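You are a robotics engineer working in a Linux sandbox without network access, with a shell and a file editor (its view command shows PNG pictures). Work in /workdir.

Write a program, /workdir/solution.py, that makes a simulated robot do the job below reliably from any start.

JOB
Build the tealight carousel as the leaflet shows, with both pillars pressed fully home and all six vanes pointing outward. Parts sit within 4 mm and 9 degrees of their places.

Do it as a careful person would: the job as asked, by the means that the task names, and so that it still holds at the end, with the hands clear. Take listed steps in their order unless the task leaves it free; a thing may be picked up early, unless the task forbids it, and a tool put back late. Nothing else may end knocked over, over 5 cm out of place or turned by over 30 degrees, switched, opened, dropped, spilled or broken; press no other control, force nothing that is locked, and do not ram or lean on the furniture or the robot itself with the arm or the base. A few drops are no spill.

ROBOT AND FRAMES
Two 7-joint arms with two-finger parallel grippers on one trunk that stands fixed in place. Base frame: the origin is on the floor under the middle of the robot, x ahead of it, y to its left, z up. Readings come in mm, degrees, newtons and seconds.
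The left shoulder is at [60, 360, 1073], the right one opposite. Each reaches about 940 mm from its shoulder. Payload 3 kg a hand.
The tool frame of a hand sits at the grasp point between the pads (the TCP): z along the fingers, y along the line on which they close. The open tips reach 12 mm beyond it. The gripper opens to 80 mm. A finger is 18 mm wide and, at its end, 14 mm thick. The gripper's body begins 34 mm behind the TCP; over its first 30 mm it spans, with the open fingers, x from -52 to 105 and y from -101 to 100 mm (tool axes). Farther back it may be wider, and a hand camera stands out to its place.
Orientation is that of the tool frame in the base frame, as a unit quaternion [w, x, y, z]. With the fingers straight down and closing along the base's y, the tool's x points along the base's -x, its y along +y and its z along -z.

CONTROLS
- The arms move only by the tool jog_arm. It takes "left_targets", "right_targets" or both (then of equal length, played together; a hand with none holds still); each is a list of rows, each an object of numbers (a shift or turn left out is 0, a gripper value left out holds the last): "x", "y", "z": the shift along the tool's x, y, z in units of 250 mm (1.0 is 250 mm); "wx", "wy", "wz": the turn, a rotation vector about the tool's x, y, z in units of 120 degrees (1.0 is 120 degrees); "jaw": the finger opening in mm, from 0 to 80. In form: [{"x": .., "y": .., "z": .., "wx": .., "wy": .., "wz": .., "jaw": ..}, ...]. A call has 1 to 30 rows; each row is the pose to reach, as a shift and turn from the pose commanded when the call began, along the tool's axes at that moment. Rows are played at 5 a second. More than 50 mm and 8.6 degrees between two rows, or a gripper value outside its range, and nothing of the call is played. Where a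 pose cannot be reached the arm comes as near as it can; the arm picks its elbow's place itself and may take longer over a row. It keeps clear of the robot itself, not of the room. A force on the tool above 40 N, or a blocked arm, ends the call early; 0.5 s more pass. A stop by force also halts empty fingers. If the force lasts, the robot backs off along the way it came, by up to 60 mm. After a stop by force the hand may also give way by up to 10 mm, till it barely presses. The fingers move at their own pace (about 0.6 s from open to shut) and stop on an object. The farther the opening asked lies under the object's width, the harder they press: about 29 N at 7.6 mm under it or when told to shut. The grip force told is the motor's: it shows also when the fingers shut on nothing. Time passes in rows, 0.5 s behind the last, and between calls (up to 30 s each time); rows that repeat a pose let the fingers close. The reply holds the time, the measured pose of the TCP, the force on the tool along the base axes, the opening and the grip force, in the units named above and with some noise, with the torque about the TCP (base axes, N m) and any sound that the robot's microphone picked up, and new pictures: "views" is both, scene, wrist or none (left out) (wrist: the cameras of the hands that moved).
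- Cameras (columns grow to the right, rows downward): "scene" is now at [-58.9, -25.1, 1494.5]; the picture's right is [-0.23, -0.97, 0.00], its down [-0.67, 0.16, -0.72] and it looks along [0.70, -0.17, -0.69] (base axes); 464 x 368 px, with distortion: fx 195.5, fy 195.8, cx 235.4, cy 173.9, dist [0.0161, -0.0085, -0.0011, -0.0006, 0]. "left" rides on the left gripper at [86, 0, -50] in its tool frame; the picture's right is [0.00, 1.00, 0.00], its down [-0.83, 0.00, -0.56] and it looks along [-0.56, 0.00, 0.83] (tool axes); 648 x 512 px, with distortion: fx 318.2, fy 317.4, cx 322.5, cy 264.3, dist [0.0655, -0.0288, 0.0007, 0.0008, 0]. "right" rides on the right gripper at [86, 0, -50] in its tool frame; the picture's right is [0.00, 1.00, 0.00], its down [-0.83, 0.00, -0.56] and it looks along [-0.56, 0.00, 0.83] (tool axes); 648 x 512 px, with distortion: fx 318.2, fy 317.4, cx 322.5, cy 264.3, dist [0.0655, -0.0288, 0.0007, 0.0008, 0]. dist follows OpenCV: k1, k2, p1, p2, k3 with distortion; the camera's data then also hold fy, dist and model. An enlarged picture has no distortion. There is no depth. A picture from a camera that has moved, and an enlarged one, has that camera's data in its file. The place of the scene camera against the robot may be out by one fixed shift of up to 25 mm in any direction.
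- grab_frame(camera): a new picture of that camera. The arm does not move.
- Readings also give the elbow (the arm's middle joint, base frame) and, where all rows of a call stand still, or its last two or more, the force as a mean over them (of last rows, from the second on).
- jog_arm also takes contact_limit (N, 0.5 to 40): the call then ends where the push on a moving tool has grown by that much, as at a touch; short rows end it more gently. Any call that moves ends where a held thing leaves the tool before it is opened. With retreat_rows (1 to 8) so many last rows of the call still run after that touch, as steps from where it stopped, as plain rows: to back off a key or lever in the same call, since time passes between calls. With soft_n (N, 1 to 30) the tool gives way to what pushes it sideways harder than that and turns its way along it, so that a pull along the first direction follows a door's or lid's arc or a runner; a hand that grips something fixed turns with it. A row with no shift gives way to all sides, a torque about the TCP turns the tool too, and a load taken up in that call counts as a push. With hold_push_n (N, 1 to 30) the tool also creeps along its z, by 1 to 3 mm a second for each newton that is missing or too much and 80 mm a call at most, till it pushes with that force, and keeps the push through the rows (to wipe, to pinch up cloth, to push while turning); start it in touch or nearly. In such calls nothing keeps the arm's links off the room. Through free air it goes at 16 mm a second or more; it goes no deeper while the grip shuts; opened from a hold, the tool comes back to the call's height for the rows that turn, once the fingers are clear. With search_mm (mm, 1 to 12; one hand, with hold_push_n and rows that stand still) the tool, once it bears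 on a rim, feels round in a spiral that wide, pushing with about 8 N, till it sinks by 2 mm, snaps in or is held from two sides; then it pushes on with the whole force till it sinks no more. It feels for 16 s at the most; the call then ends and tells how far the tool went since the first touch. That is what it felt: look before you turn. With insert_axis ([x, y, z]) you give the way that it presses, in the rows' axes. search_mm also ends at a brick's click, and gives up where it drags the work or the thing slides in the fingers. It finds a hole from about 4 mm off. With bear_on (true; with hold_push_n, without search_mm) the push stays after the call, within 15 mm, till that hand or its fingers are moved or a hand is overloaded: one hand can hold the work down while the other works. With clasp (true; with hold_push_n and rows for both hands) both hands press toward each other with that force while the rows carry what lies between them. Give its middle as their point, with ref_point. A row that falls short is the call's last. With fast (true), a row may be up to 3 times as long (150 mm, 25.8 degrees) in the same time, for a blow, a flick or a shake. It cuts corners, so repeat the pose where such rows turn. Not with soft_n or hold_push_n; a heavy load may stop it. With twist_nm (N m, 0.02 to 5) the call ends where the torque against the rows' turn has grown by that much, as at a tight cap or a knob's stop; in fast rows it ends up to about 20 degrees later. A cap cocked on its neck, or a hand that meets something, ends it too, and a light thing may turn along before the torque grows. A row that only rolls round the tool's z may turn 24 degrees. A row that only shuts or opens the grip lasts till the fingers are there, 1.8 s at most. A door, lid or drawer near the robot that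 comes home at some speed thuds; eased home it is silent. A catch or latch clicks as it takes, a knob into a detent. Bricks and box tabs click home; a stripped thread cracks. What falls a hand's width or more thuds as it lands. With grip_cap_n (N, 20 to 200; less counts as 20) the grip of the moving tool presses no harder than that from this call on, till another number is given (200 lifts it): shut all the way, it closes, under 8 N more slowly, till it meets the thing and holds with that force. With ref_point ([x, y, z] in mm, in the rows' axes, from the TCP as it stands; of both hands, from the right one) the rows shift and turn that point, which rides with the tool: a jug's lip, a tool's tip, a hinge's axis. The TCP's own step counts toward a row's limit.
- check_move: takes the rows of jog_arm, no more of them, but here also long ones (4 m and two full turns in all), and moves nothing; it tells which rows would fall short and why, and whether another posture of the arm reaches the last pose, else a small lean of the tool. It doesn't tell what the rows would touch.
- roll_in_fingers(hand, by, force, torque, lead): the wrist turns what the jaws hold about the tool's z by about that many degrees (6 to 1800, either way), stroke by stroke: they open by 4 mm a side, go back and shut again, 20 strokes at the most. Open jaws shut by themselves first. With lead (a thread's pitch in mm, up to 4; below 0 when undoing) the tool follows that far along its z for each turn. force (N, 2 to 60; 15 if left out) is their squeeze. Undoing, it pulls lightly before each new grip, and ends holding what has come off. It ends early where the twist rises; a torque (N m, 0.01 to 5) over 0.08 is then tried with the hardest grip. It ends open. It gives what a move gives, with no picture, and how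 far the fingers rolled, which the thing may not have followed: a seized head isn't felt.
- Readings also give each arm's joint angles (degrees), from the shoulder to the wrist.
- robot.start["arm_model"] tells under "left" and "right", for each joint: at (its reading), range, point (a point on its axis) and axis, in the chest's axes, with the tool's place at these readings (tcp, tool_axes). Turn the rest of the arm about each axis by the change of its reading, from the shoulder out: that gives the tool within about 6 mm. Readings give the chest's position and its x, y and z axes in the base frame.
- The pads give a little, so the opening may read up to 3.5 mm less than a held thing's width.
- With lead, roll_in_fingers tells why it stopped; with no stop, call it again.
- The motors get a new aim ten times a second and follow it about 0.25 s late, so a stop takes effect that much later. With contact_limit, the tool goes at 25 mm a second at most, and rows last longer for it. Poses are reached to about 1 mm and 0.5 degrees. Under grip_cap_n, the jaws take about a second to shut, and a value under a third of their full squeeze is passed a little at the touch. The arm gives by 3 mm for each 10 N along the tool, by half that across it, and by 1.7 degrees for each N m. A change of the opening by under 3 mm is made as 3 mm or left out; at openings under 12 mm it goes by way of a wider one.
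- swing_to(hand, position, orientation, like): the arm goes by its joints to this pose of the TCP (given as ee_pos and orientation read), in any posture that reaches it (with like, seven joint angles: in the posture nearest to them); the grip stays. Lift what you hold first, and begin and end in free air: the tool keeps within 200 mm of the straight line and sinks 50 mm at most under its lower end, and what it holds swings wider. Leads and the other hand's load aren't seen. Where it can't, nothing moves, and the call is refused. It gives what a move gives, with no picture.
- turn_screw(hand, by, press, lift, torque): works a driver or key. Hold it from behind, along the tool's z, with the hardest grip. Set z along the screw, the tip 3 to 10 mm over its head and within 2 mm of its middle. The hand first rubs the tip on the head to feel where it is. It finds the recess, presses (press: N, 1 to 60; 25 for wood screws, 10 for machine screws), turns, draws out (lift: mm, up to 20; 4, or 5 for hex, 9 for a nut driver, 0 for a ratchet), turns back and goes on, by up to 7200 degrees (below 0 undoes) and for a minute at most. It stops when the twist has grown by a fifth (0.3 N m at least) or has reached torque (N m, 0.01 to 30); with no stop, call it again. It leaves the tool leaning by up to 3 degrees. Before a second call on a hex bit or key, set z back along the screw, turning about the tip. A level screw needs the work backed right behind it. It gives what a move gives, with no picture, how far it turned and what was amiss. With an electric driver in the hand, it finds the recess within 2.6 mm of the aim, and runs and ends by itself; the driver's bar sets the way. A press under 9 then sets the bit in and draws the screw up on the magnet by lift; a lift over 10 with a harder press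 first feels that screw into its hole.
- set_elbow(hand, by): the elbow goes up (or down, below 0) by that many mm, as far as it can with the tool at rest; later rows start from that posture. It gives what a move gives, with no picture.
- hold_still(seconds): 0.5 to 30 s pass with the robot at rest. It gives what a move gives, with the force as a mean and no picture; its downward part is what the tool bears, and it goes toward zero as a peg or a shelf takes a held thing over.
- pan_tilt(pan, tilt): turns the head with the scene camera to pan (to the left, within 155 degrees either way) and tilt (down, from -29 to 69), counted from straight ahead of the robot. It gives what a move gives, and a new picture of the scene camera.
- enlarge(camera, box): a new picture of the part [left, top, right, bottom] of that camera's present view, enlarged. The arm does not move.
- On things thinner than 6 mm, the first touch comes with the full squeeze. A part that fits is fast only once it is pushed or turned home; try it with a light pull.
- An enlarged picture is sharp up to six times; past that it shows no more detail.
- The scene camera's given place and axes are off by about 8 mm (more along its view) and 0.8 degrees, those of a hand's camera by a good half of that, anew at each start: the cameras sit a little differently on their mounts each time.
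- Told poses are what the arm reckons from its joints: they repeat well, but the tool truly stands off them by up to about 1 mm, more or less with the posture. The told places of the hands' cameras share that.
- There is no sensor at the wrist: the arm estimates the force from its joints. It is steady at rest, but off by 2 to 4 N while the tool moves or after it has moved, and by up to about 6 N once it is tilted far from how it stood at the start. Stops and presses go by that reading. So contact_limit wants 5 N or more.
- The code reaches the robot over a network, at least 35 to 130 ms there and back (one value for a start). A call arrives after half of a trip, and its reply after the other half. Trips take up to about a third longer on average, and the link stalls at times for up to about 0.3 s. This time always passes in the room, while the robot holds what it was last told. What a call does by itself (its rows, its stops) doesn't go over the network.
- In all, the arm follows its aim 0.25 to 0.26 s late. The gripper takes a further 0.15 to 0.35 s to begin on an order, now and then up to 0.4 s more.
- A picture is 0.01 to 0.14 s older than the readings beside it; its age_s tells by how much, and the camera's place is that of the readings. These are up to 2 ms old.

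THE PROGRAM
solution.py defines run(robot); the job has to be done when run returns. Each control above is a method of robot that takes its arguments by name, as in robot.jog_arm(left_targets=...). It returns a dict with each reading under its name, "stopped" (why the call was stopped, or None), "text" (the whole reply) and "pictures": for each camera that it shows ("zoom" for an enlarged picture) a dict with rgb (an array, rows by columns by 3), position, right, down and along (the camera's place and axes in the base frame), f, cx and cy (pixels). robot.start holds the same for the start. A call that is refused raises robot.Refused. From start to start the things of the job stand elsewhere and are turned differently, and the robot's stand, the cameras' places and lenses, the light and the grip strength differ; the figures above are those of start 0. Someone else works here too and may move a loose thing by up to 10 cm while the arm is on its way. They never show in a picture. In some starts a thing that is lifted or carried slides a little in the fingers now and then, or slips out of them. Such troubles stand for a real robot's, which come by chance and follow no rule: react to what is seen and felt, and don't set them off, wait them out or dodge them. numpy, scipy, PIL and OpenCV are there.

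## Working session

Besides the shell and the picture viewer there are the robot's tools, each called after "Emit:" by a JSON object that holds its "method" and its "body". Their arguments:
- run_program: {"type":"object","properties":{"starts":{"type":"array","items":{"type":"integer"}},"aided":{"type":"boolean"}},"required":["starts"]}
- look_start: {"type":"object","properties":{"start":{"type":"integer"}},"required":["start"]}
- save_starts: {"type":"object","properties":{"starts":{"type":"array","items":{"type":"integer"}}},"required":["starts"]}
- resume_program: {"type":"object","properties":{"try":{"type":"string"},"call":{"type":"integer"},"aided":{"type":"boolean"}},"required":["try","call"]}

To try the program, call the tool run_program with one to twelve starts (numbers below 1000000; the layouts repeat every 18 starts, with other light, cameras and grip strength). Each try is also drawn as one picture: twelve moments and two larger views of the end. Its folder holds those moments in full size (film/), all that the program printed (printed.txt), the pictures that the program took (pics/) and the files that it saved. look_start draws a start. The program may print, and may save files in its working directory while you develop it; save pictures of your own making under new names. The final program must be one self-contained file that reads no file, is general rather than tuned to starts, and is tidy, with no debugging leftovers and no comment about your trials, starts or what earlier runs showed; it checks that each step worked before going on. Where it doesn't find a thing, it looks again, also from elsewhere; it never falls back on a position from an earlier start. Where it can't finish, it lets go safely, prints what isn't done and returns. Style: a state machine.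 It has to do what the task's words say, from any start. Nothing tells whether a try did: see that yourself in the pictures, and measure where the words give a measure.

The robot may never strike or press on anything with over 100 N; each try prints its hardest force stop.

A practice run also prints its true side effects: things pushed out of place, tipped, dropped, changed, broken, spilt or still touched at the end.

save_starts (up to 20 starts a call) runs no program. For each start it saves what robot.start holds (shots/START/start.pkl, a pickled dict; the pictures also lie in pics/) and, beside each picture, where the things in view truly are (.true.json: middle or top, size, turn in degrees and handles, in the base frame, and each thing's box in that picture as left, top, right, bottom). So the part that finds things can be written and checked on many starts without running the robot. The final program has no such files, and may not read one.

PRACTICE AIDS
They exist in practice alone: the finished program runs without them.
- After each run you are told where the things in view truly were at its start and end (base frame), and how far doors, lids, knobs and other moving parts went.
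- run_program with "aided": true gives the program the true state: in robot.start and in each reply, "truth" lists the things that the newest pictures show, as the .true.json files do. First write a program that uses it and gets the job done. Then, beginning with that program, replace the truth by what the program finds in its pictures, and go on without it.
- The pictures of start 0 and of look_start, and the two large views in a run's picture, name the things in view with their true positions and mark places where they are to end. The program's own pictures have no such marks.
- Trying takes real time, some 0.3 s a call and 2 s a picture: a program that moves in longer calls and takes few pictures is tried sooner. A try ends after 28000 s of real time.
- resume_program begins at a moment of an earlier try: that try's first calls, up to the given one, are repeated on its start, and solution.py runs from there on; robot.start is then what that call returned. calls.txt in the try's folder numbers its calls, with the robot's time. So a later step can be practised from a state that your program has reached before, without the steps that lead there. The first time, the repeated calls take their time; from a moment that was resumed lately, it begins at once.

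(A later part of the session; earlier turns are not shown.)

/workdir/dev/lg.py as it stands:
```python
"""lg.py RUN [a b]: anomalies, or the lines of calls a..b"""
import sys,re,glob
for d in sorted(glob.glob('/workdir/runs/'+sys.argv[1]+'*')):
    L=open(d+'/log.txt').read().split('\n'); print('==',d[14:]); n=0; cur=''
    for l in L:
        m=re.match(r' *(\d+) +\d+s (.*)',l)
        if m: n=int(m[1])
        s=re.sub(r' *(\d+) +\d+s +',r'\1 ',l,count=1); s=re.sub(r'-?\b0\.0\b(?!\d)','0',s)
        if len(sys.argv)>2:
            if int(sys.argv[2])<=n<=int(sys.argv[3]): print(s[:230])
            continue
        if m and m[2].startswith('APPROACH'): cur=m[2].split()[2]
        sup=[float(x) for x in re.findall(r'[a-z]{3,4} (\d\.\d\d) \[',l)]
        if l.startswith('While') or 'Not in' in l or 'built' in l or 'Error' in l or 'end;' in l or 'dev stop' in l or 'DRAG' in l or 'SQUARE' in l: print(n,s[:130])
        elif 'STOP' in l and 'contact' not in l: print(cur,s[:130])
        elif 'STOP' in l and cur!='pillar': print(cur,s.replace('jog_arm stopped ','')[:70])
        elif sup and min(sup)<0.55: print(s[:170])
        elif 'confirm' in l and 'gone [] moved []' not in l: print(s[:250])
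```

Emit:
{"method": "run_program", "body": {"starts": [66,80,81,82,83,84,85,86,87,88,89,90]}}

```text
start 66: the program ran to its end; ended at 1539 s after 958 calls; force stops 0; side effects: none; picture: runs/038_start66/film.png
truly, at the start (base frame, mm): carousel base middle [823.0, -162.0, 755.0], turned -90.0 degrees; scented tealight middle [625.0, -18.0, 748.0], turned -69.0 degrees; scented tealight middle [769.0, -23.0, 748.0], turned -171.0 degrees; scented tealight middle [580.0, 137.0, 748.0], turned -23.0 degrees; scented tealight middle [668.0, -125.0, 748.0], turned -79.0 degrees; finial middle [617.0, -525.0, 753.0], turned 46.0 degrees; fir tree middle [609.0, 41.0, 772.0], turned -90.0 degrees; finial middle [729.0, -297.0, 753.0], turned 176.0 degrees; fir tree middle [777.0, 67.0, 772.0], turned -14.0 degrees; turntable middle [930.0, 140.0, 833.0], turned -100.0 degrees; cross beam middle [589.0, -196.0, 745.0], turned -85.0 degrees; rotor hub middle [662.0, 108.0, 760.0], turned 92.0 degrees; vane middle [620.0, -403.0, 764.0], turned -90.0 degrees; vane middle [672.0, -403.0, 764.0], turned -90.0 degrees; vane middle [724.0, -403.0, 764.0], turned -90.0 degrees; vane middle [571.0, -281.0, 750.0], turned 74.0 degrees
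truly, at the end (base frame, mm): carousel base middle [823.0, -162.0, 755.0], turned -90.0 degrees; scented tealight middle [762.0, -201.0, 772.0], turned -79.0 degrees; scented tealight middle [762.0, -122.0, 772.0], turned -173.0 degrees; scented tealight middle [884.0, -122.0, 772.0], turned -88.0 degrees; scented tealight middle [884.0, -202.0, 772.0], turned 34.0 degrees; finial middle [823.0, -90.0, 915.0], turned -170.0 degrees; fir tree middle [793.0, -165.0, 802.0], turned -44.0 degrees; finial middle [822.0, -234.0, 915.0], turned -105.0 degrees; fir tree middle [853.0, -159.0, 802.0], turned -141.0 degrees; turntable middle [823.0, -162.0, 849.0], turned 96.0 degrees; cross beam middle [822.0, -162.0, 897.0], turned 89.0 degrees; rotor hub middle [823.0, -162.0, 958.0], turned 89.0 degrees; vane middle [766.0, -129.0, 954.0], turned 149.0 degrees; vane middle [766.0, -194.0, 954.0], turned -151.0 degrees; vane middle [822.0, -227.0, 954.0], turned -91.0 degrees; vane middle [823.0, -97.0, 954.0], turned 89.0 degrees
587 While in state 'release': the hub doesn't sit right.
958 The carousel is built.
958 end; real 1857 s, cpu 275 s, mishaps 1

start 80: the program ran to its end; ended at 1591 s after 953 calls; force stops 0; side effects: none; picture: runs/038_start80/film.png
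truly, at the start (base frame, mm): carousel base middle [822.0, -254.0, 755.0], turned -92.0 degrees; scented tealight middle [672.0, -302.0, 748.0], turned 174.0 degrees; scented tealight middle [679.0, 78.0, 748.0], turned 25.0 degrees; scented tealight middle [747.0, -105.0, 748.0], turned -122.0 degrees; scented tealight middle [657.0, -201.0, 748.0], turned -90.0 degrees; finial middle [635.0, -106.0, 753.0], turned 0.0 degrees; fir tree middle [785.0, 49.0, 772.0], turned 72.0 degrees; finial middle [735.0, 60.0, 753.0], turned 74.0 degrees; fir tree middle [583.0, 98.0, 772.0], turned -3.0 degrees; turntable middle [865.0, -25.0, 848.0], turned -90.0 degrees; cross beam middle [573.0, -239.0, 745.0], turned 91.0 degrees; rotor hub middle [623.0, -9.0, 760.0], turned -100.0 degrees; vane middle [582.0, -455.0, 757.0], turned 38.0 degrees; vane middle [672.0, -453.0, 764.0], turned -90.0 degrees; vane middle [599.0, -196.0, 746.0], turned 80.0 degrees; vane middle [776.0, -453.0, 764.0], turned -90.0 degrees
truly, at the end (base frame, mm): carousel base middle [822.0, -254.0, 755.0], turned -92.0 degrees; scented tealight middle [759.0, -292.0, 772.0], turned -180.0 degrees; scented tealight middle [762.0, -211.0, 772.0], turned 30.0 degrees; scented tealight middle [881.0, -296.0, 772.0], turned 173.0 degrees; scented tealight middle [884.0, -216.0, 772.0], turned 39.0 degrees; finial middle [818.0, -326.0, 915.0], turned 26.0 degrees; fir tree middle [852.0, -255.0, 802.0], turned -103.0 degrees; finial middle [824.0, -182.0, 915.0], turned 125.0 degrees; fir tree middle [792.0, -252.0, 802.0], turned -151.0 degrees; turntable middle [822.0, -253.0, 849.0], turned 87.0 degrees; cross beam middle [821.0, -254.0, 897.0], turned 88.0 degrees; rotor hub middle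 [822.0, -253.0, 958.0], turned -152.0 degrees; vane middle [819.0, -319.0, 954.0], turned -92.0 degrees; vane middle [766.0, -219.0, 954.0], turned 148.0 degrees; vane middle [764.0, -284.0, 954.0], turned -152.0 degrees; vane middle [824.0, -188.0, 954.0], turned 88.0 degrees
295 While in state 'release': the tree doesn't sit right.
953 The carousel is built.
953 end; real 1806 s, cpu 253 s, mishaps 1

start 81: the program ran to its end; ended at 1452 s after 901 calls; force stops 0; side effects: none; picture: runs/038_start81/film.png
truly, at the start (base frame, mm): carousel base middle [773.0, -239.0, 755.0], turned -86.0 degrees; scented tealight middle [583.0, -80.0, 748.0], turned 107.0 degrees; scented tealight middle [728.0, 55.0, 748.0], turned -107.0 degrees; scented tealight middle [658.0, -91.0, 748.0], turned 43.0 degrees; scented tealight middle [641.0, 41.0, 748.0], turned 74.0 degrees; finial middle [741.0, -102.0, 753.0], turned -99.0 degrees; fir tree middle [621.0, 139.0, 772.0], turned 17.0 degrees; finial middle [784.0, -376.0, 753.0], turned 65.0 degrees; fir tree middle [608.0, -18.0, 772.0], turned 158.0 degrees; turntable middle [869.0, -110.0, 833.0], turned -31.0 degrees; cross beam middle [587.0, -206.0, 745.0], turned -94.0 degrees; rotor hub middle [881.0, 68.0, 760.0], turned 156.0 degrees; vane middle [830.0, -583.0, 750.0], turned -35.0 degrees; vane middle [672.0, -453.0, 764.0], turned -90.0 degrees; vane middle [562.0, -321.0, 750.0], turned 74.0 degrees; vane middle [776.0, -453.0, 764.0], turned -90.0 degrees
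truly, at the end (base frame, mm): carousel base middle [773.0, -239.0, 755.0], turned -86.0 degrees; scented tealight middle [831.0, -195.0, 772.0], turned 22.0 degrees; scented tealight middle [710.0, -203.0, 772.0], turned 164.0 degrees; scented tealight middle [837.0, -275.0, 772.0], turned 34.0 degrees; scented tealight middle [715.0, -283.0, 772.0], turned 27.0 degrees; finial middle [779.0, -311.0, 915.0], turned -96.0 degrees; fir tree middle [803.0, -237.0, 802.0], turned 107.0 degrees; finial middle [769.0, -166.0, 915.0], turned 70.0 degrees; fir tree middle [744.0, -241.0, 802.0], turned -170.0 degrees; turntable middle [774.0, -239.0, 849.0], turned -86.0 degrees; cross beam middle [774.0, -238.0, 897.0], turned -86.0 degrees; rotor hub middle [774.0, -239.0, 958.0], turned 156.0 degrees; vane middle [768.0, -174.0, 954.0], turned 96.0 degrees; vane middle [781.0, -304.0, 954.0], turned -84.0 degrees; vane middle [834.0, -265.0, 954.0], turned -24.0 degrees; vane middle [722.0, -277.0, 954.0], turned -144.0 degrees
479 While in state 'approach': the finial is not where it was.
901 The carousel is built.
901 end; real 1787 s, cpu 271 s, mishaps 1

start 82: the program ran to its end; ended at 1673 s after 996 calls; force stops 0; side effects: none; picture: runs/038_start82/film.png
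truly, at the start (base frame, mm): carousel base middle [800.0, -245.0, 755.0], turned -90.0 degrees; scented tealight middle [835.0, -92.0, 748.0], turned -179.0 degrees; scented tealight middle [610.0, -64.0, 748.0], turned 151.0 degrees; scented tealight middle [732.0, 81.0, 748.0], turned -6.0 degrees; scented tealight middle [594.0, -370.0, 748.0], turned 10.0 degrees; finial middle [773.0, -368.0, 753.0], turned 64.0 degrees; fir tree middle [672.0, -98.0, 772.0], turned 117.0 degrees; finial middle [714.0, -375.0, 753.0], turned 80.0 degrees; fir tree middle [812.0, 47.0, 772.0], turned -4.0 degrees; turntable middle [931.0, 49.0, 845.0], turned 15.0 degrees; cross beam middle [638.0, -236.0, 745.0], turned -101.0 degrees; rotor hub middle [644.0, 71.0, 760.0], turned -20.0 degrees; vane middle [618.0, -572.0, 750.0], turned -119.0 degrees; vane middle [672.0, -453.0, 764.0], turned -90.0 degrees; vane middle [724.0, -453.0, 764.0], turned -90.0 degrees; vane middle [776.0, -453.0, 764.0], turned -90.0 degrees
truly, at the end (base frame, mm): carousel base middle [800.0, -245.0, 755.0], turned -90.0 degrees; scented tealight middle [739.0, -285.0, 772.0], turned 102.0 degrees; scented tealight middle [861.0, -285.0, 772.0], turned 10.0 degrees; scented tealight middle [739.0, -205.0, 772.0], turned 32.0 degrees; scented tealight middle [861.0, -205.0, 772.0], turned -121.0 degrees; finial middle [801.0, -173.0, 915.0], turned 45.0 degrees; fir tree middle [830.0, -244.0, 802.0], turned -155.0 degrees; finial middle [800.0, -317.0, 915.0], turned 88.0 degrees; fir tree middle [770.0, -246.0, 802.0], turned 150.0 degrees; turntable middle [800.0, -245.0, 849.0], turned 91.0 degrees; cross beam middle [800.0, -245.0, 897.0], turned -90.0 degrees; rotor hub middle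 [800.0, -245.0, 958.0], turned -29.0 degrees; vane middle [743.0, -213.0, 954.0], turned 151.0 degrees; vane middle [801.0, -310.0, 954.0], turned -89.0 degrees; vane middle [857.0, -276.0, 954.0], turned -29.0 degrees; vane middle [744.0, -278.0, 954.0], turned -149.0 degrees
35 While in state 'approach': the tealight is not where it was.
996 The carousel is built.
996 end; real 1942 s, cpu 299 s, mishaps 1

start 83: the program ran to its end; ended at 1823 s after 1074 calls; force stops 0; side effects: none; picture: runs/038_start83/film.png
truly, at the start (base frame, mm): carousel base middle [800.0, -245.0, 755.0], turned -90.0 degrees; scented tealight middle [656.0, -325.0, 748.0], turned 38.0 degrees; scented tealight middle [573.0, -52.0, 748.0], turned -157.0 degrees; scented tealight middle [881.0, 82.0, 748.0], turned 137.0 degrees; scented tealight middle [658.0, -172.0, 748.0], turned -80.0 degrees; finial middle [555.0, -321.0, 753.0], turned 18.0 degrees; fir tree middle [642.0, 74.0, 772.0], turned -165.0 degrees; finial middle [810.0, -378.0, 753.0], turned 3.0 degrees; fir tree middle [638.0, -54.0, 772.0], turned 97.0 degrees; turntable middle [865.0, -25.0, 848.0], turned -90.0 degrees; cross beam middle [600.0, -245.0, 745.0], turned -90.0 degrees; rotor hub middle [709.0, -97.0, 760.0], turned -179.0 degrees; vane middle [602.0, -505.0, 750.0], turned -108.0 degrees; vane middle [756.0, -579.0, 750.0], turned 3.0 degrees; vane middle [724.0, -453.0, 764.0], turned -90.0 degrees; vane middle [776.0, -453.0, 764.0], turned -90.0 degrees
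truly, at the end (base frame, mm): carousel base middle [800.0, -245.0, 755.0], turned -90.0 degrees; scented tealight middle [861.0, -205.0, 772.0], turned 165.0 degrees; scented tealight middle [739.0, -205.0, 772.0], turned -150.0 degrees; scented tealight middle [861.0, -284.0, 772.0], turned 53.0 degrees; scented tealight middle [739.0, -286.0, 772.0], turned -101.0 degrees; finial middle [801.0, -317.0, 915.0], turned 66.0 degrees; fir tree middle [830.0, -245.0, 802.0], turned 33.0 degrees; finial middle [801.0, -172.0, 915.0], turned 13.0 degrees; fir tree middle [771.0, -244.0, 802.0], turned 0.0 degrees; turntable middle [800.0, -245.0, 849.0], turned 89.0 degrees; cross beam middle [801.0, -244.0, 897.0], turned 90.0 degrees; rotor hub middle [800.0, -244.0, 958.0], turned 149.0 degrees; vane middle [857.0, -213.0, 954.0], turned 29.0 degrees; vane middle [802.0, -179.0, 954.0], turned 89.0 degrees; vane middle [799.0, -310.0, 954.0], turned -91.0 degrees; vane middle [743.0, -276.0, 954.0], turned -151.0 degrees
544 While in state 'grasp': the right hand has lost its load.
1074 The carousel is built.
1074 end; real 2107 s, cpu 388 s, mishaps 1

start 84: the program ran to its end; ended at 1673 s after 1065 calls; force stops 0; side effects: none; picture: runs/038_start84/film.png
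truly, at the start (base frame, mm): carousel base middle [823.0, -162.0, 755.0], turned -90.0 degrees; scented tealight middle [625.0, -18.0, 748.0], turned -69.0 degrees; scented tealight middle [769.0, -23.0, 748.0], turned -171.0 degrees; scented tealight middle [580.0, 137.0, 748.0], turned -23.0 degrees; scented tealight middle [668.0, -125.0, 748.0], turned -79.0 degrees; finial middle [617.0, -525.0, 753.0], turned 46.0 degrees; fir tree middle [609.0, 41.0, 772.0], turned -90.0 degrees; finial middle [729.0, -297.0, 753.0], turned 176.0 degrees; fir tree middle [777.0, 67.0, 772.0], turned -14.0 degrees; turntable middle [930.0, 140.0, 833.0], turned -100.0 degrees; cross beam middle [589.0, -196.0, 745.0], turned -85.0 degrees; rotor hub middle [662.0, 108.0, 760.0], turned 92.0 degrees; vane middle [620.0, -403.0, 764.0], turned -90.0 degrees; vane middle [672.0, -403.0, 764.0], turned -90.0 degrees; vane middle [724.0, -403.0, 764.0], turned -90.0 degrees; vane middle [571.0, -281.0, 750.0], turned 74.0 degrees
truly, at the end (base frame, mm): carousel base middle [794.0, -155.0, 755.0], turned -91.0 degrees; scented tealight middle [733.0, -194.0, 772.0], turned -84.0 degrees; scented tealight middle [733.0, -114.0, 772.0], turned -162.0 degrees; scented tealight middle [855.0, -116.0, 772.0], turned -70.0 degrees; scented tealight middle [854.0, -196.0, 772.0], turned 160.0 degrees; finial middle [795.0, -83.0, 915.0], turned -160.0 degrees; fir tree middle [824.0, -153.0, 802.0], turned 124.0 degrees; finial middle [793.0, -227.0, 915.0], turned -143.0 degrees; fir tree middle [764.0, -157.0, 802.0], turned -108.0 degrees; turntable middle [794.0, -155.0, 849.0], turned 94.0 degrees; cross beam middle [793.0, -155.0, 897.0], turned -91.0 degrees; rotor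 hub middle [794.0, -154.0, 958.0], turned 30.0 degrees; vane middle [737.0, -122.0, 954.0], turned 150.0 degrees; vane middle [737.0, -187.0, 954.0], turned -150.0 degrees; vane middle [793.0, -220.0, 954.0], turned -90.0 degrees; vane middle [850.0, -187.0, 954.0], turned -30.0 degrees
48 While in state 'insert': the place for the tealight is not where it was.
291 While in state 'insert': the tree or its place has moved.
1065 The carousel is built.
1065 end; real 1919 s, cpu 285 s, mishaps 2

start 85: the program ran to its end; ended at 1470 s after 902 calls; force stops 0; side effects: none; picture: runs/038_start85/film.png
truly, at the start (base frame, mm): carousel base middle [818.0, -218.0, 755.0], turned -96.0 degrees; scented tealight middle [598.0, -107.0, 748.0], turned -83.0 degrees; scented tealight middle [794.0, 80.0, 748.0], turned 162.0 degrees; scented tealight middle [670.0, -89.0, 748.0], turned -172.0 degrees; scented tealight middle [658.0, -203.0, 748.0], turned -73.0 degrees; finial middle [683.0, -542.0, 753.0], turned -70.0 degrees; fir tree middle [851.0, -62.0, 772.0], turned 42.0 degrees; finial middle [649.0, -146.0, 753.0], turned -48.0 degrees; fir tree middle [675.0, 43.0, 772.0], turned 128.0 degrees; turntable middle [898.0, 42.0, 845.0], turned 147.0 degrees; cross beam middle [604.0, -240.0, 745.0], turned -88.0 degrees; rotor hub middle [587.0, -17.0, 760.0], turned 72.0 degrees; vane middle [629.0, -326.0, 750.0], turned -171.0 degrees; vane middle [672.0, -453.0, 764.0], turned -90.0 degrees; vane middle [724.0, -453.0, 764.0], turned -90.0 degrees; vane middle [776.0, -453.0, 764.0], turned -90.0 degrees
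truly, at the end (base frame, mm): carousel base middle [818.0, -218.0, 755.0], turned -96.0 degrees; scented tealight middle [762.0, -172.0, 772.0], turned -99.0 degrees; scented tealight middle [884.0, -184.0, 772.0], turned 108.0 degrees; scented tealight middle [754.0, -251.0, 772.0], turned -152.0 degrees; scented tealight middle [875.0, -264.0, 772.0], turned 165.0 degrees; finial middle [827.0, -146.0, 915.0], turned -43.0 degrees; fir tree middle [848.0, -220.0, 802.0], turned 180.0 degrees; finial middle [812.0, -289.0, 915.0], turned -33.0 degrees; fir tree middle [789.0, -216.0, 802.0], turned 119.0 degrees; turntable middle [819.0, -218.0, 849.0], turned -95.0 degrees; cross beam middle [819.0, -218.0, 897.0], turned -96.0 degrees; rotor hub middle [819.0, -218.0, 958.0], turned 27.0 degrees; vane middle [823.0, -153.0, 954.0], turned 87.0 degrees; vane middle [761.0, -248.0, 954.0], turned -153.0 degrees; vane middle [816.0, -283.0, 954.0], turned -93.0 degrees; vane middle [874.0, -253.0, 953.0], turned -33.0 degrees
902 The carousel is built.
902 end; real 1731 s, cpu 242 s, mishaps 0

start 86: the program ran to its end; ended at 1698 s after 1015 calls; force stops 0; side effects: none; picture: runs/038_start86/film.png
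truly, at the start (base frame, mm): carousel base middle [803.0, -246.0, 755.0], turned -91.0 degrees; scented tealight middle [615.0, -95.0, 748.0], turned -92.0 degrees; scented tealight middle [761.0, 59.0, 748.0], turned -125.0 degrees; scented tealight middle [595.0, 120.0, 748.0], turned -81.0 degrees; scented tealight middle [707.0, -88.0, 748.0], turned -120.0 degrees; finial middle [780.0, -114.0, 753.0], turned 4.0 degrees; fir tree middle [689.0, 41.0, 772.0], turned 147.0 degrees; finial middle [568.0, -404.0, 753.0], turned -131.0 degrees; fir tree middle [686.0, 105.0, 772.0], turned 63.0 degrees; turntable middle [865.0, -25.0, 848.0], turned -90.0 degrees; cross beam middle [628.0, -239.0, 745.0], turned -78.0 degrees; rotor hub middle [618.0, 15.0, 760.0], turned -95.0 degrees; vane middle [620.0, -454.0, 764.0], turned -90.0 degrees; vane middle [672.0, -454.0, 764.0], turned -90.0 degrees; vane middle [724.0, -454.0, 764.0], turned -90.0 degrees; vane middle [819.0, -526.0, 750.0], turned -101.0 degrees
truly, at the end (base frame, mm): carousel base middle [803.0, -246.0, 755.0], turned -91.0 degrees; scented tealight middle [741.0, -284.0, 772.0], turned -127.0 degrees; scented tealight middle [864.0, -287.0, 772.0], turned -150.0 degrees; scented tealight middle [743.0, -205.0, 772.0], turned -74.0 degrees; scented tealight middle [865.0, -206.0, 772.0], turned -158.0 degrees; finial middle [805.0, -172.0, 915.0], turned 133.0 degrees; fir tree middle [774.0, -246.0, 802.0], turned 126.0 degrees; finial middle [803.0, -316.0, 915.0], turned -65.0 degrees; fir tree middle [833.0, -245.0, 802.0], turned -158.0 degrees; turntable middle [804.0, -245.0, 849.0], turned 91.0 degrees; cross beam middle [804.0, -244.0, 897.0], turned -91.0 degrees; rotor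 hub middle [804.0, -244.0, 958.0], turned -148.0 degrees; vane middle [807.0, -309.0, 954.0], turned -88.0 degrees; vane middle [749.0, -279.0, 955.0], turned -148.0 degrees; vane middle [862.0, -275.0, 954.0], turned -28.0 degrees; vane middle [859.0, -209.0, 953.0], turned 32.0 degrees
428 While in state 'approach': the beam is not where it was.
1015 The carousel is built.
1015 end; real 1990 s, cpu 304 s, mishaps 1

start 87: the program ran to its end; ended at 1764 s after 1089 calls; force stops 0; side effects: none; picture: runs/038_start87/film.png
truly, at the start (base frame, mm): carousel base middle [808.0, -218.0, 755.0], turned -88.0 degrees; scented tealight middle [619.0, 85.0, 748.0], turned -29.0 degrees; scented tealight middle [779.0, -33.0, 748.0], turned 10.0 degrees; scented tealight middle [867.0, -24.0, 748.0], turned 40.0 degrees; scented tealight middle [654.0, -184.0, 748.0], turned -96.0 degrees; finial middle [771.0, 86.0, 753.0], turned 121.0 degrees; fir tree middle [679.0, -37.0, 772.0], turned 111.0 degrees; finial middle [664.0, -315.0, 753.0], turned 73.0 degrees; fir tree middle [741.0, 139.0, 772.0], turned 12.0 degrees; turntable middle [879.0, 115.0, 845.0], turned -70.0 degrees; cross beam middle [603.0, -166.0, 745.0], turned -88.0 degrees; rotor hub middle [609.0, -3.0, 760.0], turned -160.0 degrees; vane middle [608.0, -482.0, 750.0], turned 67.0 degrees; vane middle [658.0, -441.0, 750.0], turned -105.0 degrees; vane middle [561.0, -156.0, 750.0], turned 63.0 degrees; vane middle [577.0, -266.0, 750.0], turned 59.0 degrees
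truly, at the end (base frame, mm): carousel base middle [808.0, -218.0, 755.0], turned -88.0 degrees; scented tealight middle [748.0, -260.0, 772.0], turned -63.0 degrees; scented tealight middle [867.0, -177.0, 772.0], turned -83.0 degrees; scented tealight middle [745.0, -180.0, 772.0], turned -79.0 degrees; scented tealight middle [869.0, -256.0, 772.0], turned 121.0 degrees; finial middle [806.0, -146.0, 915.0], turned 164.0 degrees; fir tree middle [778.0, -219.0, 802.0], turned 13.0 degrees; finial middle [811.0, -290.0, 915.0], turned 100.0 degrees; fir tree middle [837.0, -217.0, 802.0], turned -173.0 degrees; turntable middle [808.0, -218.0, 849.0], turned 93.0 degrees; cross beam middle [809.0, -218.0, 897.0], turned 92.0 degrees; rotor hub middle [808.0, -218.0, 958.0], turned 150.0 degrees; vane middle [865.0, -185.0, 954.0], turned 30.0 degrees; vane middle [809.0, -283.0, 954.0], turned -90.0 degrees; vane middle [752.0, -251.0, 954.0], turned -150.0 degrees; vane middle [865.0, -250.0, 954.0], turned -30.0 degrees
376 While in state 'grasp': the right hand has lost its load.
1089 The carousel is built.
1089 end; real 1952 s, cpu 272 s, mishaps 1

start 88: the program ran to its end; ended at 1831 s after 1097 calls; force stops 0; side effects: none; picture: runs/038_start88/film.png
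truly, at the start (base frame, mm): carousel base middle [806.0, -274.0, 755.0], turned -89.0 degrees; scented tealight middle [591.0, -89.0, 748.0], turned 21.0 degrees; scented tealight middle [775.0, -115.0, 748.0], turned -105.0 degrees; scented tealight middle [718.0, 81.0, 748.0], turned -65.0 degrees; scented tealight middle [689.0, -124.0, 748.0], turned -167.0 degrees; finial middle [630.0, -8.0, 753.0], turned 128.0 degrees; fir tree middle [568.0, 7.0, 772.0], turned -14.0 degrees; finial middle [674.0, -474.0, 753.0], turned 87.0 degrees; fir tree middle [811.0, 72.0, 772.0], turned 109.0 degrees; turntable middle [865.0, -25.0, 848.0], turned -90.0 degrees; cross beam middle [588.0, -253.0, 745.0], turned -84.0 degrees; rotor hub middle [603.0, 75.0, 760.0], turned 87.0 degrees; vane middle [675.0, -220.0, 750.0], turned 69.0 degrees; vane middle [565.0, -324.0, 750.0], turned 86.0 degrees; vane middle [611.0, -492.0, 750.0], turned 100.0 degrees; vane middle [776.0, -453.0, 764.0], turned -90.0 degrees
truly, at the end (base frame, mm): carousel base middle [806.0, -274.0, 755.0], turned -89.0 degrees; scented tealight middle [746.0, -315.0, 772.0], turned -3.0 degrees; scented tealight middle [867.0, -234.0, 772.0], turned -147.0 degrees; scented tealight middle [868.0, -313.0, 772.0], turned -105.0 degrees; scented tealight middle [744.0, -235.0, 772.0], turned -171.0 degrees; finial middle [806.0, -202.0, 915.0], turned 167.0 degrees; fir tree middle [837.0, -273.0, 802.0], turned -124.0 degrees; finial middle [809.0, -346.0, 915.0], turned 120.0 degrees; fir tree middle [777.0, -275.0, 802.0], turned -17.0 degrees; turntable middle [807.0, -274.0, 849.0], turned 91.0 degrees; cross beam middle [808.0, -274.0, 897.0], turned -89.0 degrees; rotor hub middle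 [808.0, -274.0, 958.0], turned 31.0 degrees; vane middle [865.0, -306.0, 954.0], turned -29.0 degrees; vane middle [751.0, -242.0, 954.0], turned 151.0 degrees; vane middle [752.0, -307.0, 955.0], turned -149.0 degrees; vane middle [809.0, -339.0, 954.0], turned -89.0 degrees
326 While in state 'release': the tree doesn't sit right.
1097 The carousel is built.
1097 end; real 2175 s, cpu 385 s, mishaps 1

start 89: the program ran to its end; ended at 1615 s after 1000 calls; force stops 0; side effects: none; picture: runs/038_start89/film.png
truly, at the start (base frame, mm): carousel base middle [800.0, -245.0, 755.0], turned -90.0 degrees; scented tealight middle [577.0, -72.0, 748.0], turned -80.0 degrees; scented tealight middle [819.0, -106.0, 748.0], turned -96.0 degrees; scented tealight middle [642.0, -243.0, 748.0], turned 169.0 degrees; scented tealight middle [688.0, -109.0, 748.0], turned 175.0 degrees; finial middle [605.0, -9.0, 753.0], turned 164.0 degrees; fir tree middle [888.0, -60.0, 772.0], turned -145.0 degrees; finial middle [721.0, -573.0, 753.0], turned -169.0 degrees; fir tree middle [688.0, 75.0, 772.0], turned 37.0 degrees; turntable middle [790.0, 60.0, 845.0], turned -49.0 degrees; cross beam middle [584.0, -208.0, 745.0], turned -95.0 degrees; rotor hub middle [585.0, 93.0, 760.0], turned 57.0 degrees; vane middle [582.0, -362.0, 750.0], turned 82.0 degrees; vane middle [672.0, -453.0, 764.0], turned -90.0 degrees; vane middle [724.0, -453.0, 764.0], turned -90.0 degrees; vane middle [712.0, -369.0, 750.0], turned 163.0 degrees
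truly, at the end (base frame, mm): carousel base middle [829.0, -276.0, 755.0], turned -90.0 degrees; scented tealight middle [890.0, -235.0, 772.0], turned 124.0 degrees; scented tealight middle [768.0, -237.0, 772.0], turned -106.0 degrees; scented tealight middle [769.0, -316.0, 772.0], turned 143.0 degrees; scented tealight middle [891.0, -315.0, 772.0], turned 85.0 degrees; finial middle [830.0, -348.0, 915.0], turned -172.0 degrees; fir tree middle [859.0, -275.0, 802.0], turned -1.0 degrees; finial middle [829.0, -204.0, 915.0], turned -3.0 degrees; fir tree middle [800.0, -277.0, 802.0], turned -7.0 degrees; turntable middle [829.0, -276.0, 849.0], turned 93.0 degrees; cross beam middle [830.0, -275.0, 897.0], turned -90.0 degrees; rotor hub middle [830.0, -276.0, 958.0], turned 29.0 degrees; vane middle [886.0, -309.0, 954.0], turned -31.0 degrees; vane middle [829.0, -341.0, 954.0], turned -91.0 degrees; vane middle [773.0, -307.0, 954.0], turned -151.0 degrees; vane middle [887.0, -244.0, 954.0], turned 29.0 degrees
50 While in state 'insert': the place for the tealight is not where it was.
1000 The carousel is built.
1000 end; real 1999 s, cpu 322 s, mishaps 1

start 90: the program ran to its end; ended at 1483 s after 902 calls; force stops 1, the hardest at 40 N; side effects: none; picture: runs/038_start90/film.png
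truly, at the start (base frame, mm): carousel base middle [802.0, -254.0, 755.0], turned -94.0 degrees; scented tealight middle [701.0, 109.0, 748.0], turned 33.0 degrees; scented tealight middle [748.0, 41.0, 748.0], turned 115.0 degrees; scented tealight middle [675.0, -93.0, 748.0], turned 69.0 degrees; scented tealight middle [593.0, -102.0, 748.0], turned 77.0 degrees; finial middle [647.0, -278.0, 753.0], turned 134.0 degrees; fir tree middle [688.0, 31.0, 772.0], turned -124.0 degrees; finial middle [659.0, -461.0, 753.0], turned 107.0 degrees; fir tree middle [854.0, 58.0, 772.0], turned 159.0 degrees; turntable middle [873.0, -136.0, 833.0], turned -87.0 degrees; cross beam middle [600.0, -245.0, 745.0], turned -90.0 degrees; rotor hub middle [615.0, 106.0, 760.0], turned -40.0 degrees; vane middle [648.0, -203.0, 750.0], turned 65.0 degrees; vane middle [724.0, -570.0, 750.0], turned -18.0 degrees; vane middle [724.0, -453.0, 764.0], turned -90.0 degrees; vane middle [776.0, -453.0, 764.0], turned -90.0 degrees
truly, at the end (base frame, mm): carousel base middle [802.0, -254.0, 755.0], turned -94.0 degrees; scented tealight middle [744.0, -209.0, 772.0], turned 7.0 degrees; scented tealight middle [739.0, -289.0, 772.0], turned -134.0 degrees; scented tealight middle [861.0, -298.0, 772.0], turned 0.0 degrees; scented tealight middle [866.0, -218.0, 772.0], turned -88.0 degrees; finial middle [797.0, -325.0, 915.0], turned 158.0 degrees; fir tree middle [832.0, -256.0, 802.0], turned 51.0 degrees; finial middle [807.0, -182.0, 915.0], turned 99.0 degrees; fir tree middle [772.0, -251.0, 802.0], turned 29.0 degrees; turntable middle [802.0, -253.0, 849.0], turned 86.0 degrees; cross beam middle [802.0, -253.0, 897.0], turned 86.0 degrees; rotor hub middle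 [802.0, -253.0, 958.0], turned -94.0 degrees; vane middle [807.0, -188.0, 954.0], turned 86.0 degrees; vane middle [861.0, -224.0, 954.0], turned 26.0 degrees; vane middle [744.0, -282.0, 954.0], turned -154.0 degrees; vane middle [856.0, -289.0, 954.0], turned -34.0 degrees
902 The carousel is built.
902 end; real 1939 s, cpu 328 s, mishaps 0
```

```bash
cd /workdir; python3 dev/lg.py 038_start66 570 640 | cut -c1-200 | head -30; python3 dev/lg.py 038_start80 272 335 | cut -c1-200| head -30; python3 dev/lg.py 038_start88 305 365 | cut -c1-200| head -30; grep -n "STOP" runs/038_start90/log.txt | grep -v contact
```

```text
== 038_start66
571 sag right tool [-3.5 0.2 0.3 0.3 -0.9 0.2] there [-2.5 0.5 0.4]
575 sag left tool [-3.8 -1.1 -3.4 -0.3 -0.8 0.2] there [-3.3 -0.6 -1.1]
577 m085 turn 0.90 [-0.1 0.2 0.1 0.2 0.1 -0.3] | hub 0.95 [-0.2 0 0.1 0.1 0.3 0] misfit [4.9 39.0 1.0] drift [-0.1 -0.2 0.7]
581 mend right [0 -1.4 2.1]
581 m086 turn 0.89 [-0.1 0 0 0.3 0.1 0] | hub 0.95 [-0.2 0 0.3 0.1 0.2 0] misfit [0.2 22.1 0.3] drift [0.1 -0.7 2.1]
582 slide right off [0.4 -0.4 3.0 -0.2 -0.2 0.2] F [-0.6 1.0 2.1] [0.5 0.8 7.3]
584 slide right off [-0.6 -0.1 -3.9 -0.1 0.1 0] F [0.5 0.6 2.7] [0.6 2.0 -0.1]
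587 m087 turn 0.81 [-0.2 0.5 0.1 0 -0.2 -0.1] | hub 0.92 [-0.6 0.7 2.6 -0.2 0 -0.1] misfit [0.7 2.5 0.4] drift [-0.1 -0.5 2.3]
While in state 'release': the hub doesn't sit right.
587 RECOVER 
587 SURVEY 
602 LEG left 12 apart 58 [4.2 27.3 22.1 87.9 -10.6 59.3 -78.9] [11.0 33.8 4.4 77.8 -3.3 53.5 -177.7] off [-20.0 4.0 27.6 -0.7 -20.2 2.6 10.3] [-0.1 1.4 0 0 0 0.4]
620 confirm: gone [] moved [('hub', '[2.1 1.3 -2.0 0.2 1.1 0]'), ('finial', '[2.3 -0.4 0.9 -0.5 0 7.0]'), ('vane', '[1.0 1.9 0.6 -0.8 1.4 -0.1]'), ('beam', '[2.3 0 0.6 0 0.3 0.1]')]
620 parts 20 seated 14 top 738.7 [794.7 25.5 738.7]
620 APPROACH right vane cost 4.7 at [879.2 -374.0 778.9] tilt 9 w 6.5 skew [-7.3 0 0] part tilt 4
627 m088 vane 0.94 [0 -0.7 0.1 -0.8 -0.2 -0.1] drift 
628 slide right off [-0.6 0.5 0.6 -0.2 -0.1 0] F [-0.2 2.1 0.8] [0.5 2.3 1.1]
630 slide right off [0.9 -1.0 0.4 0 -0.3 -0.1] F [-1.5 2.3 3.1] [-1.3 1.0 0.6]
632 m089 vane 0.94 [0.1 0.1 -0.6 1.0 0.3 -0.1] drift 
632 INSERT right cost 0.7 opening 6.2
635 LEG right 8 apart 23 [4.7 55.5 3.9 49.6 -8.2 67.6 36.6] [14.3 52.2 1.4 44.6 2.8 74.7 -15.2] off [-6.7 0 14.8 1.5 -12.7 -0.4 3.9] [-2.0 1.0 -1.1 -0.3 0 0.2]
639 sag right tool [-0.5 0.1 -0.1 0 -0.1 -0.1] there [-0.4 0.1 -0.1]
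== 038_start80
274 sag right tool [-0.3 -0.4 0.1 0 -0.1 0.1] there [-0.2 -0.4 0.1]
279 sag left tool [-1.6 -0.1 1.2 0 0.1 0.3] there [-0.7 0.1 1.1]
281 m036 turn 0.92 [0.4 0.3 -0.1 0.8 2.0 -0.4] | tree 0.73 [-0.1 0 0.3 -0.1 -2.5 0.1] misfit [0.1 29.8 4.6] drift [-0.2 0.1 -0.7]
285 mend right [0.1 2.5 0]
285 m037 turn 0.84 [-0.1 1.9 0.1 -0.4 0 -0.6] | tree 0.83 [0.2 0 -0.2 0 -0.6 0] misfit [0.6 10.2 0.8] drift [0 0.7 -1.2]
289 m038 turn 0.77 [0 0.5 -0.1 0.4 0.3 0.7] | tree 0.81 [0 0 0 0 -0.2 0] misfit [0.2 10.2 0.7] drift [0.2 0.7 -1.1]
290 slide right off [0.1 0.3 1.0 -0.2 0.2 -0.1] F [-0.8 -2.2 0.6] [-1.3 -0.8 2.2]
295 m039 turn 0.77 [-0.2 0 0.1 0 0.1 -0.5] | tree 0.96 [-0.3 0.2 0.3 -0.1 -1.3 -0.2] misfit [59.8 0.8 0.1] drift [0 0.5 -1.2]
While in state 'release': the tree doesn't sit right.
295 RECOVER 
295 SURVEY 
296 LEG left 8 apart 26 [24.2 47.2 9.6 78.6 24.8 30.0 -77.7] [19.6 29.6 5.6 92.4 12.2 46.0 -23.4] off [10.7 0.1 -12.7 -0.3 8.5 1.2 -4.7] [-0.9 -1.2 -0.7 0 0.1 0.1]
311 LEG left 12 apart 32 [19.0 29.1 8.2 82.8 -9.3 62.2 -50.8] [15.9 33.1 2.6 78.2 -10.1 55.8 -147.4] off [-12.1 1.3 16.4 -0.2 -10.9 1.3 5.3] [0.1 0.1 -0.7 -0.1 -0.1 0]
321 LEG right 11 apart 29 [0.2 36.7 -9.4 70.3 6.0 73.5 14.9] [-1.4 25.5 -3.5 86.5 1.6 68.1 93.4] off [13.8 1.3 -17.2 -0.1 8.4 0.2 -4.4] [0.8 -0.2 -0.2 0.1 -0.2 -0.4]
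326 LEG right 13 apart 44 [-4.6 29.9 10.1 79.9 -5.7 70.8 9.8] [8.5 33.6 1.9 73.6 -1.1 72.9 -79.9] off [-16.1 2.2 22.9 -0.3 -13.4 0.9 6.4] [0.4 -0.3 0.7 0.2 -0.1 0.2]
329 confirm: gone [] moved [('tree', '[60.4 -2.7 -0.4 0.5 0 178.0]')]
329 parts 20 seated 8 top 739.4 [794.9 -25.5 739.4]
329 APPROACH right pillar cost 0.3 at [750.1 -25.3 891.1] tilt 0 w 19.0 skew [0 0 0] part tilt 0
334 m040 pill 0.86 [0 0.3 0 0.1 0 -0.1] drift 
== 038_start88
310 sag right tool [0.5 0.5 1.0 0.1 0.1 -0.2] there [0.4 0.5 1.0]
314 sag left tool [0.7 3.4 -0.2 -0.6 0.1 0] there [0.5 1.2 1.8]
316 m045 turn 0.95 [-0.2 0.2 0.2 -0.1 0.1 -0.8] | tree 0.79 [-0.3 0.1 0.4 0.1 -0.1 0] misfit [0.7 31.4 0.3] drift [-0.1 -0.3 -0.2]
320 m046 turn 0.90 [0.1 0.2 0 0.1 0 0.9] | tree 0.74 [0.3 0 -0.3 0.1 -0.1 0] misfit [0.6 9.8 0.1] drift [-0.1 -0.2 -0.2]
321 slide right off [-0.2 -0.2 0.6 0.1 0.2 0] F [-1.3 -0.1 -0.5] [-1.3 1.9 1.9]
326 mend right [1.7 1.8 0]
326 m047 turn 0.88 [0 0 0 0 0 0.1] | tree 0.85 [1.8 1.2 0.1 -0.3 -1.5 0.1] misfit [59.8 -0.3 0.6] drift [0.8 0 -0.7]
While in state 'release': the tree doesn't sit right.
326 RECOVER 
328 SURVEY 
329 LEG left 10 apart 25 [18.7 46.1 15.1 73.0 24.3 38.6 -108.6] [18.5 26.1 8.5 93.2 11.3 50.1 -39.5] off [12.1 -0.1 -14.3 -0.5 7.8 1.5 -3.9] [-0.3 -0.5 1.1 0 0.1 0.3]
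345 LEG left 13 apart 37 [15.7 32.4 10.2 77.8 -10.2 63.6 -49.3] [15.7 40.1 2.2 66.8 -9.3 60.0 -149.8] off [-12.0 2.0 18.9 -1.2 -14.5 2.7 5.9] [0.3 0.4 0.4 0.4 0.2 -0.1]
353 LEG right 5 apart 30 [10.8 7.2 -10.5 112.7 1.6 60.3 -24.4] [-6.1 37.1 -1.0 69.2 0.7 73.7 -9.2] off [10.3 1.3 -15.3 -0.5 9.5 0.9 -4.7] [0 0.7 -0.6 -0.1 0.3 0.3]
365 confirm: gone [] moved [('tree', '[59.4 2.6 0.2 -3.0 0.9 179.9]')]
365 parts 20 seated 8 top 739.5 [795.2 -24.4 739.5]
365 APPROACH right pillar cost 0.2 at [750.2 -24.5 891.3] tilt 0 w 19.0 skew [0 0 0] part tilt 0
237:602 1030s    STOP jog_arm stopped in row 12 (right hand): the force on the tool passed its limit at 40 N (the readings are from after th
```

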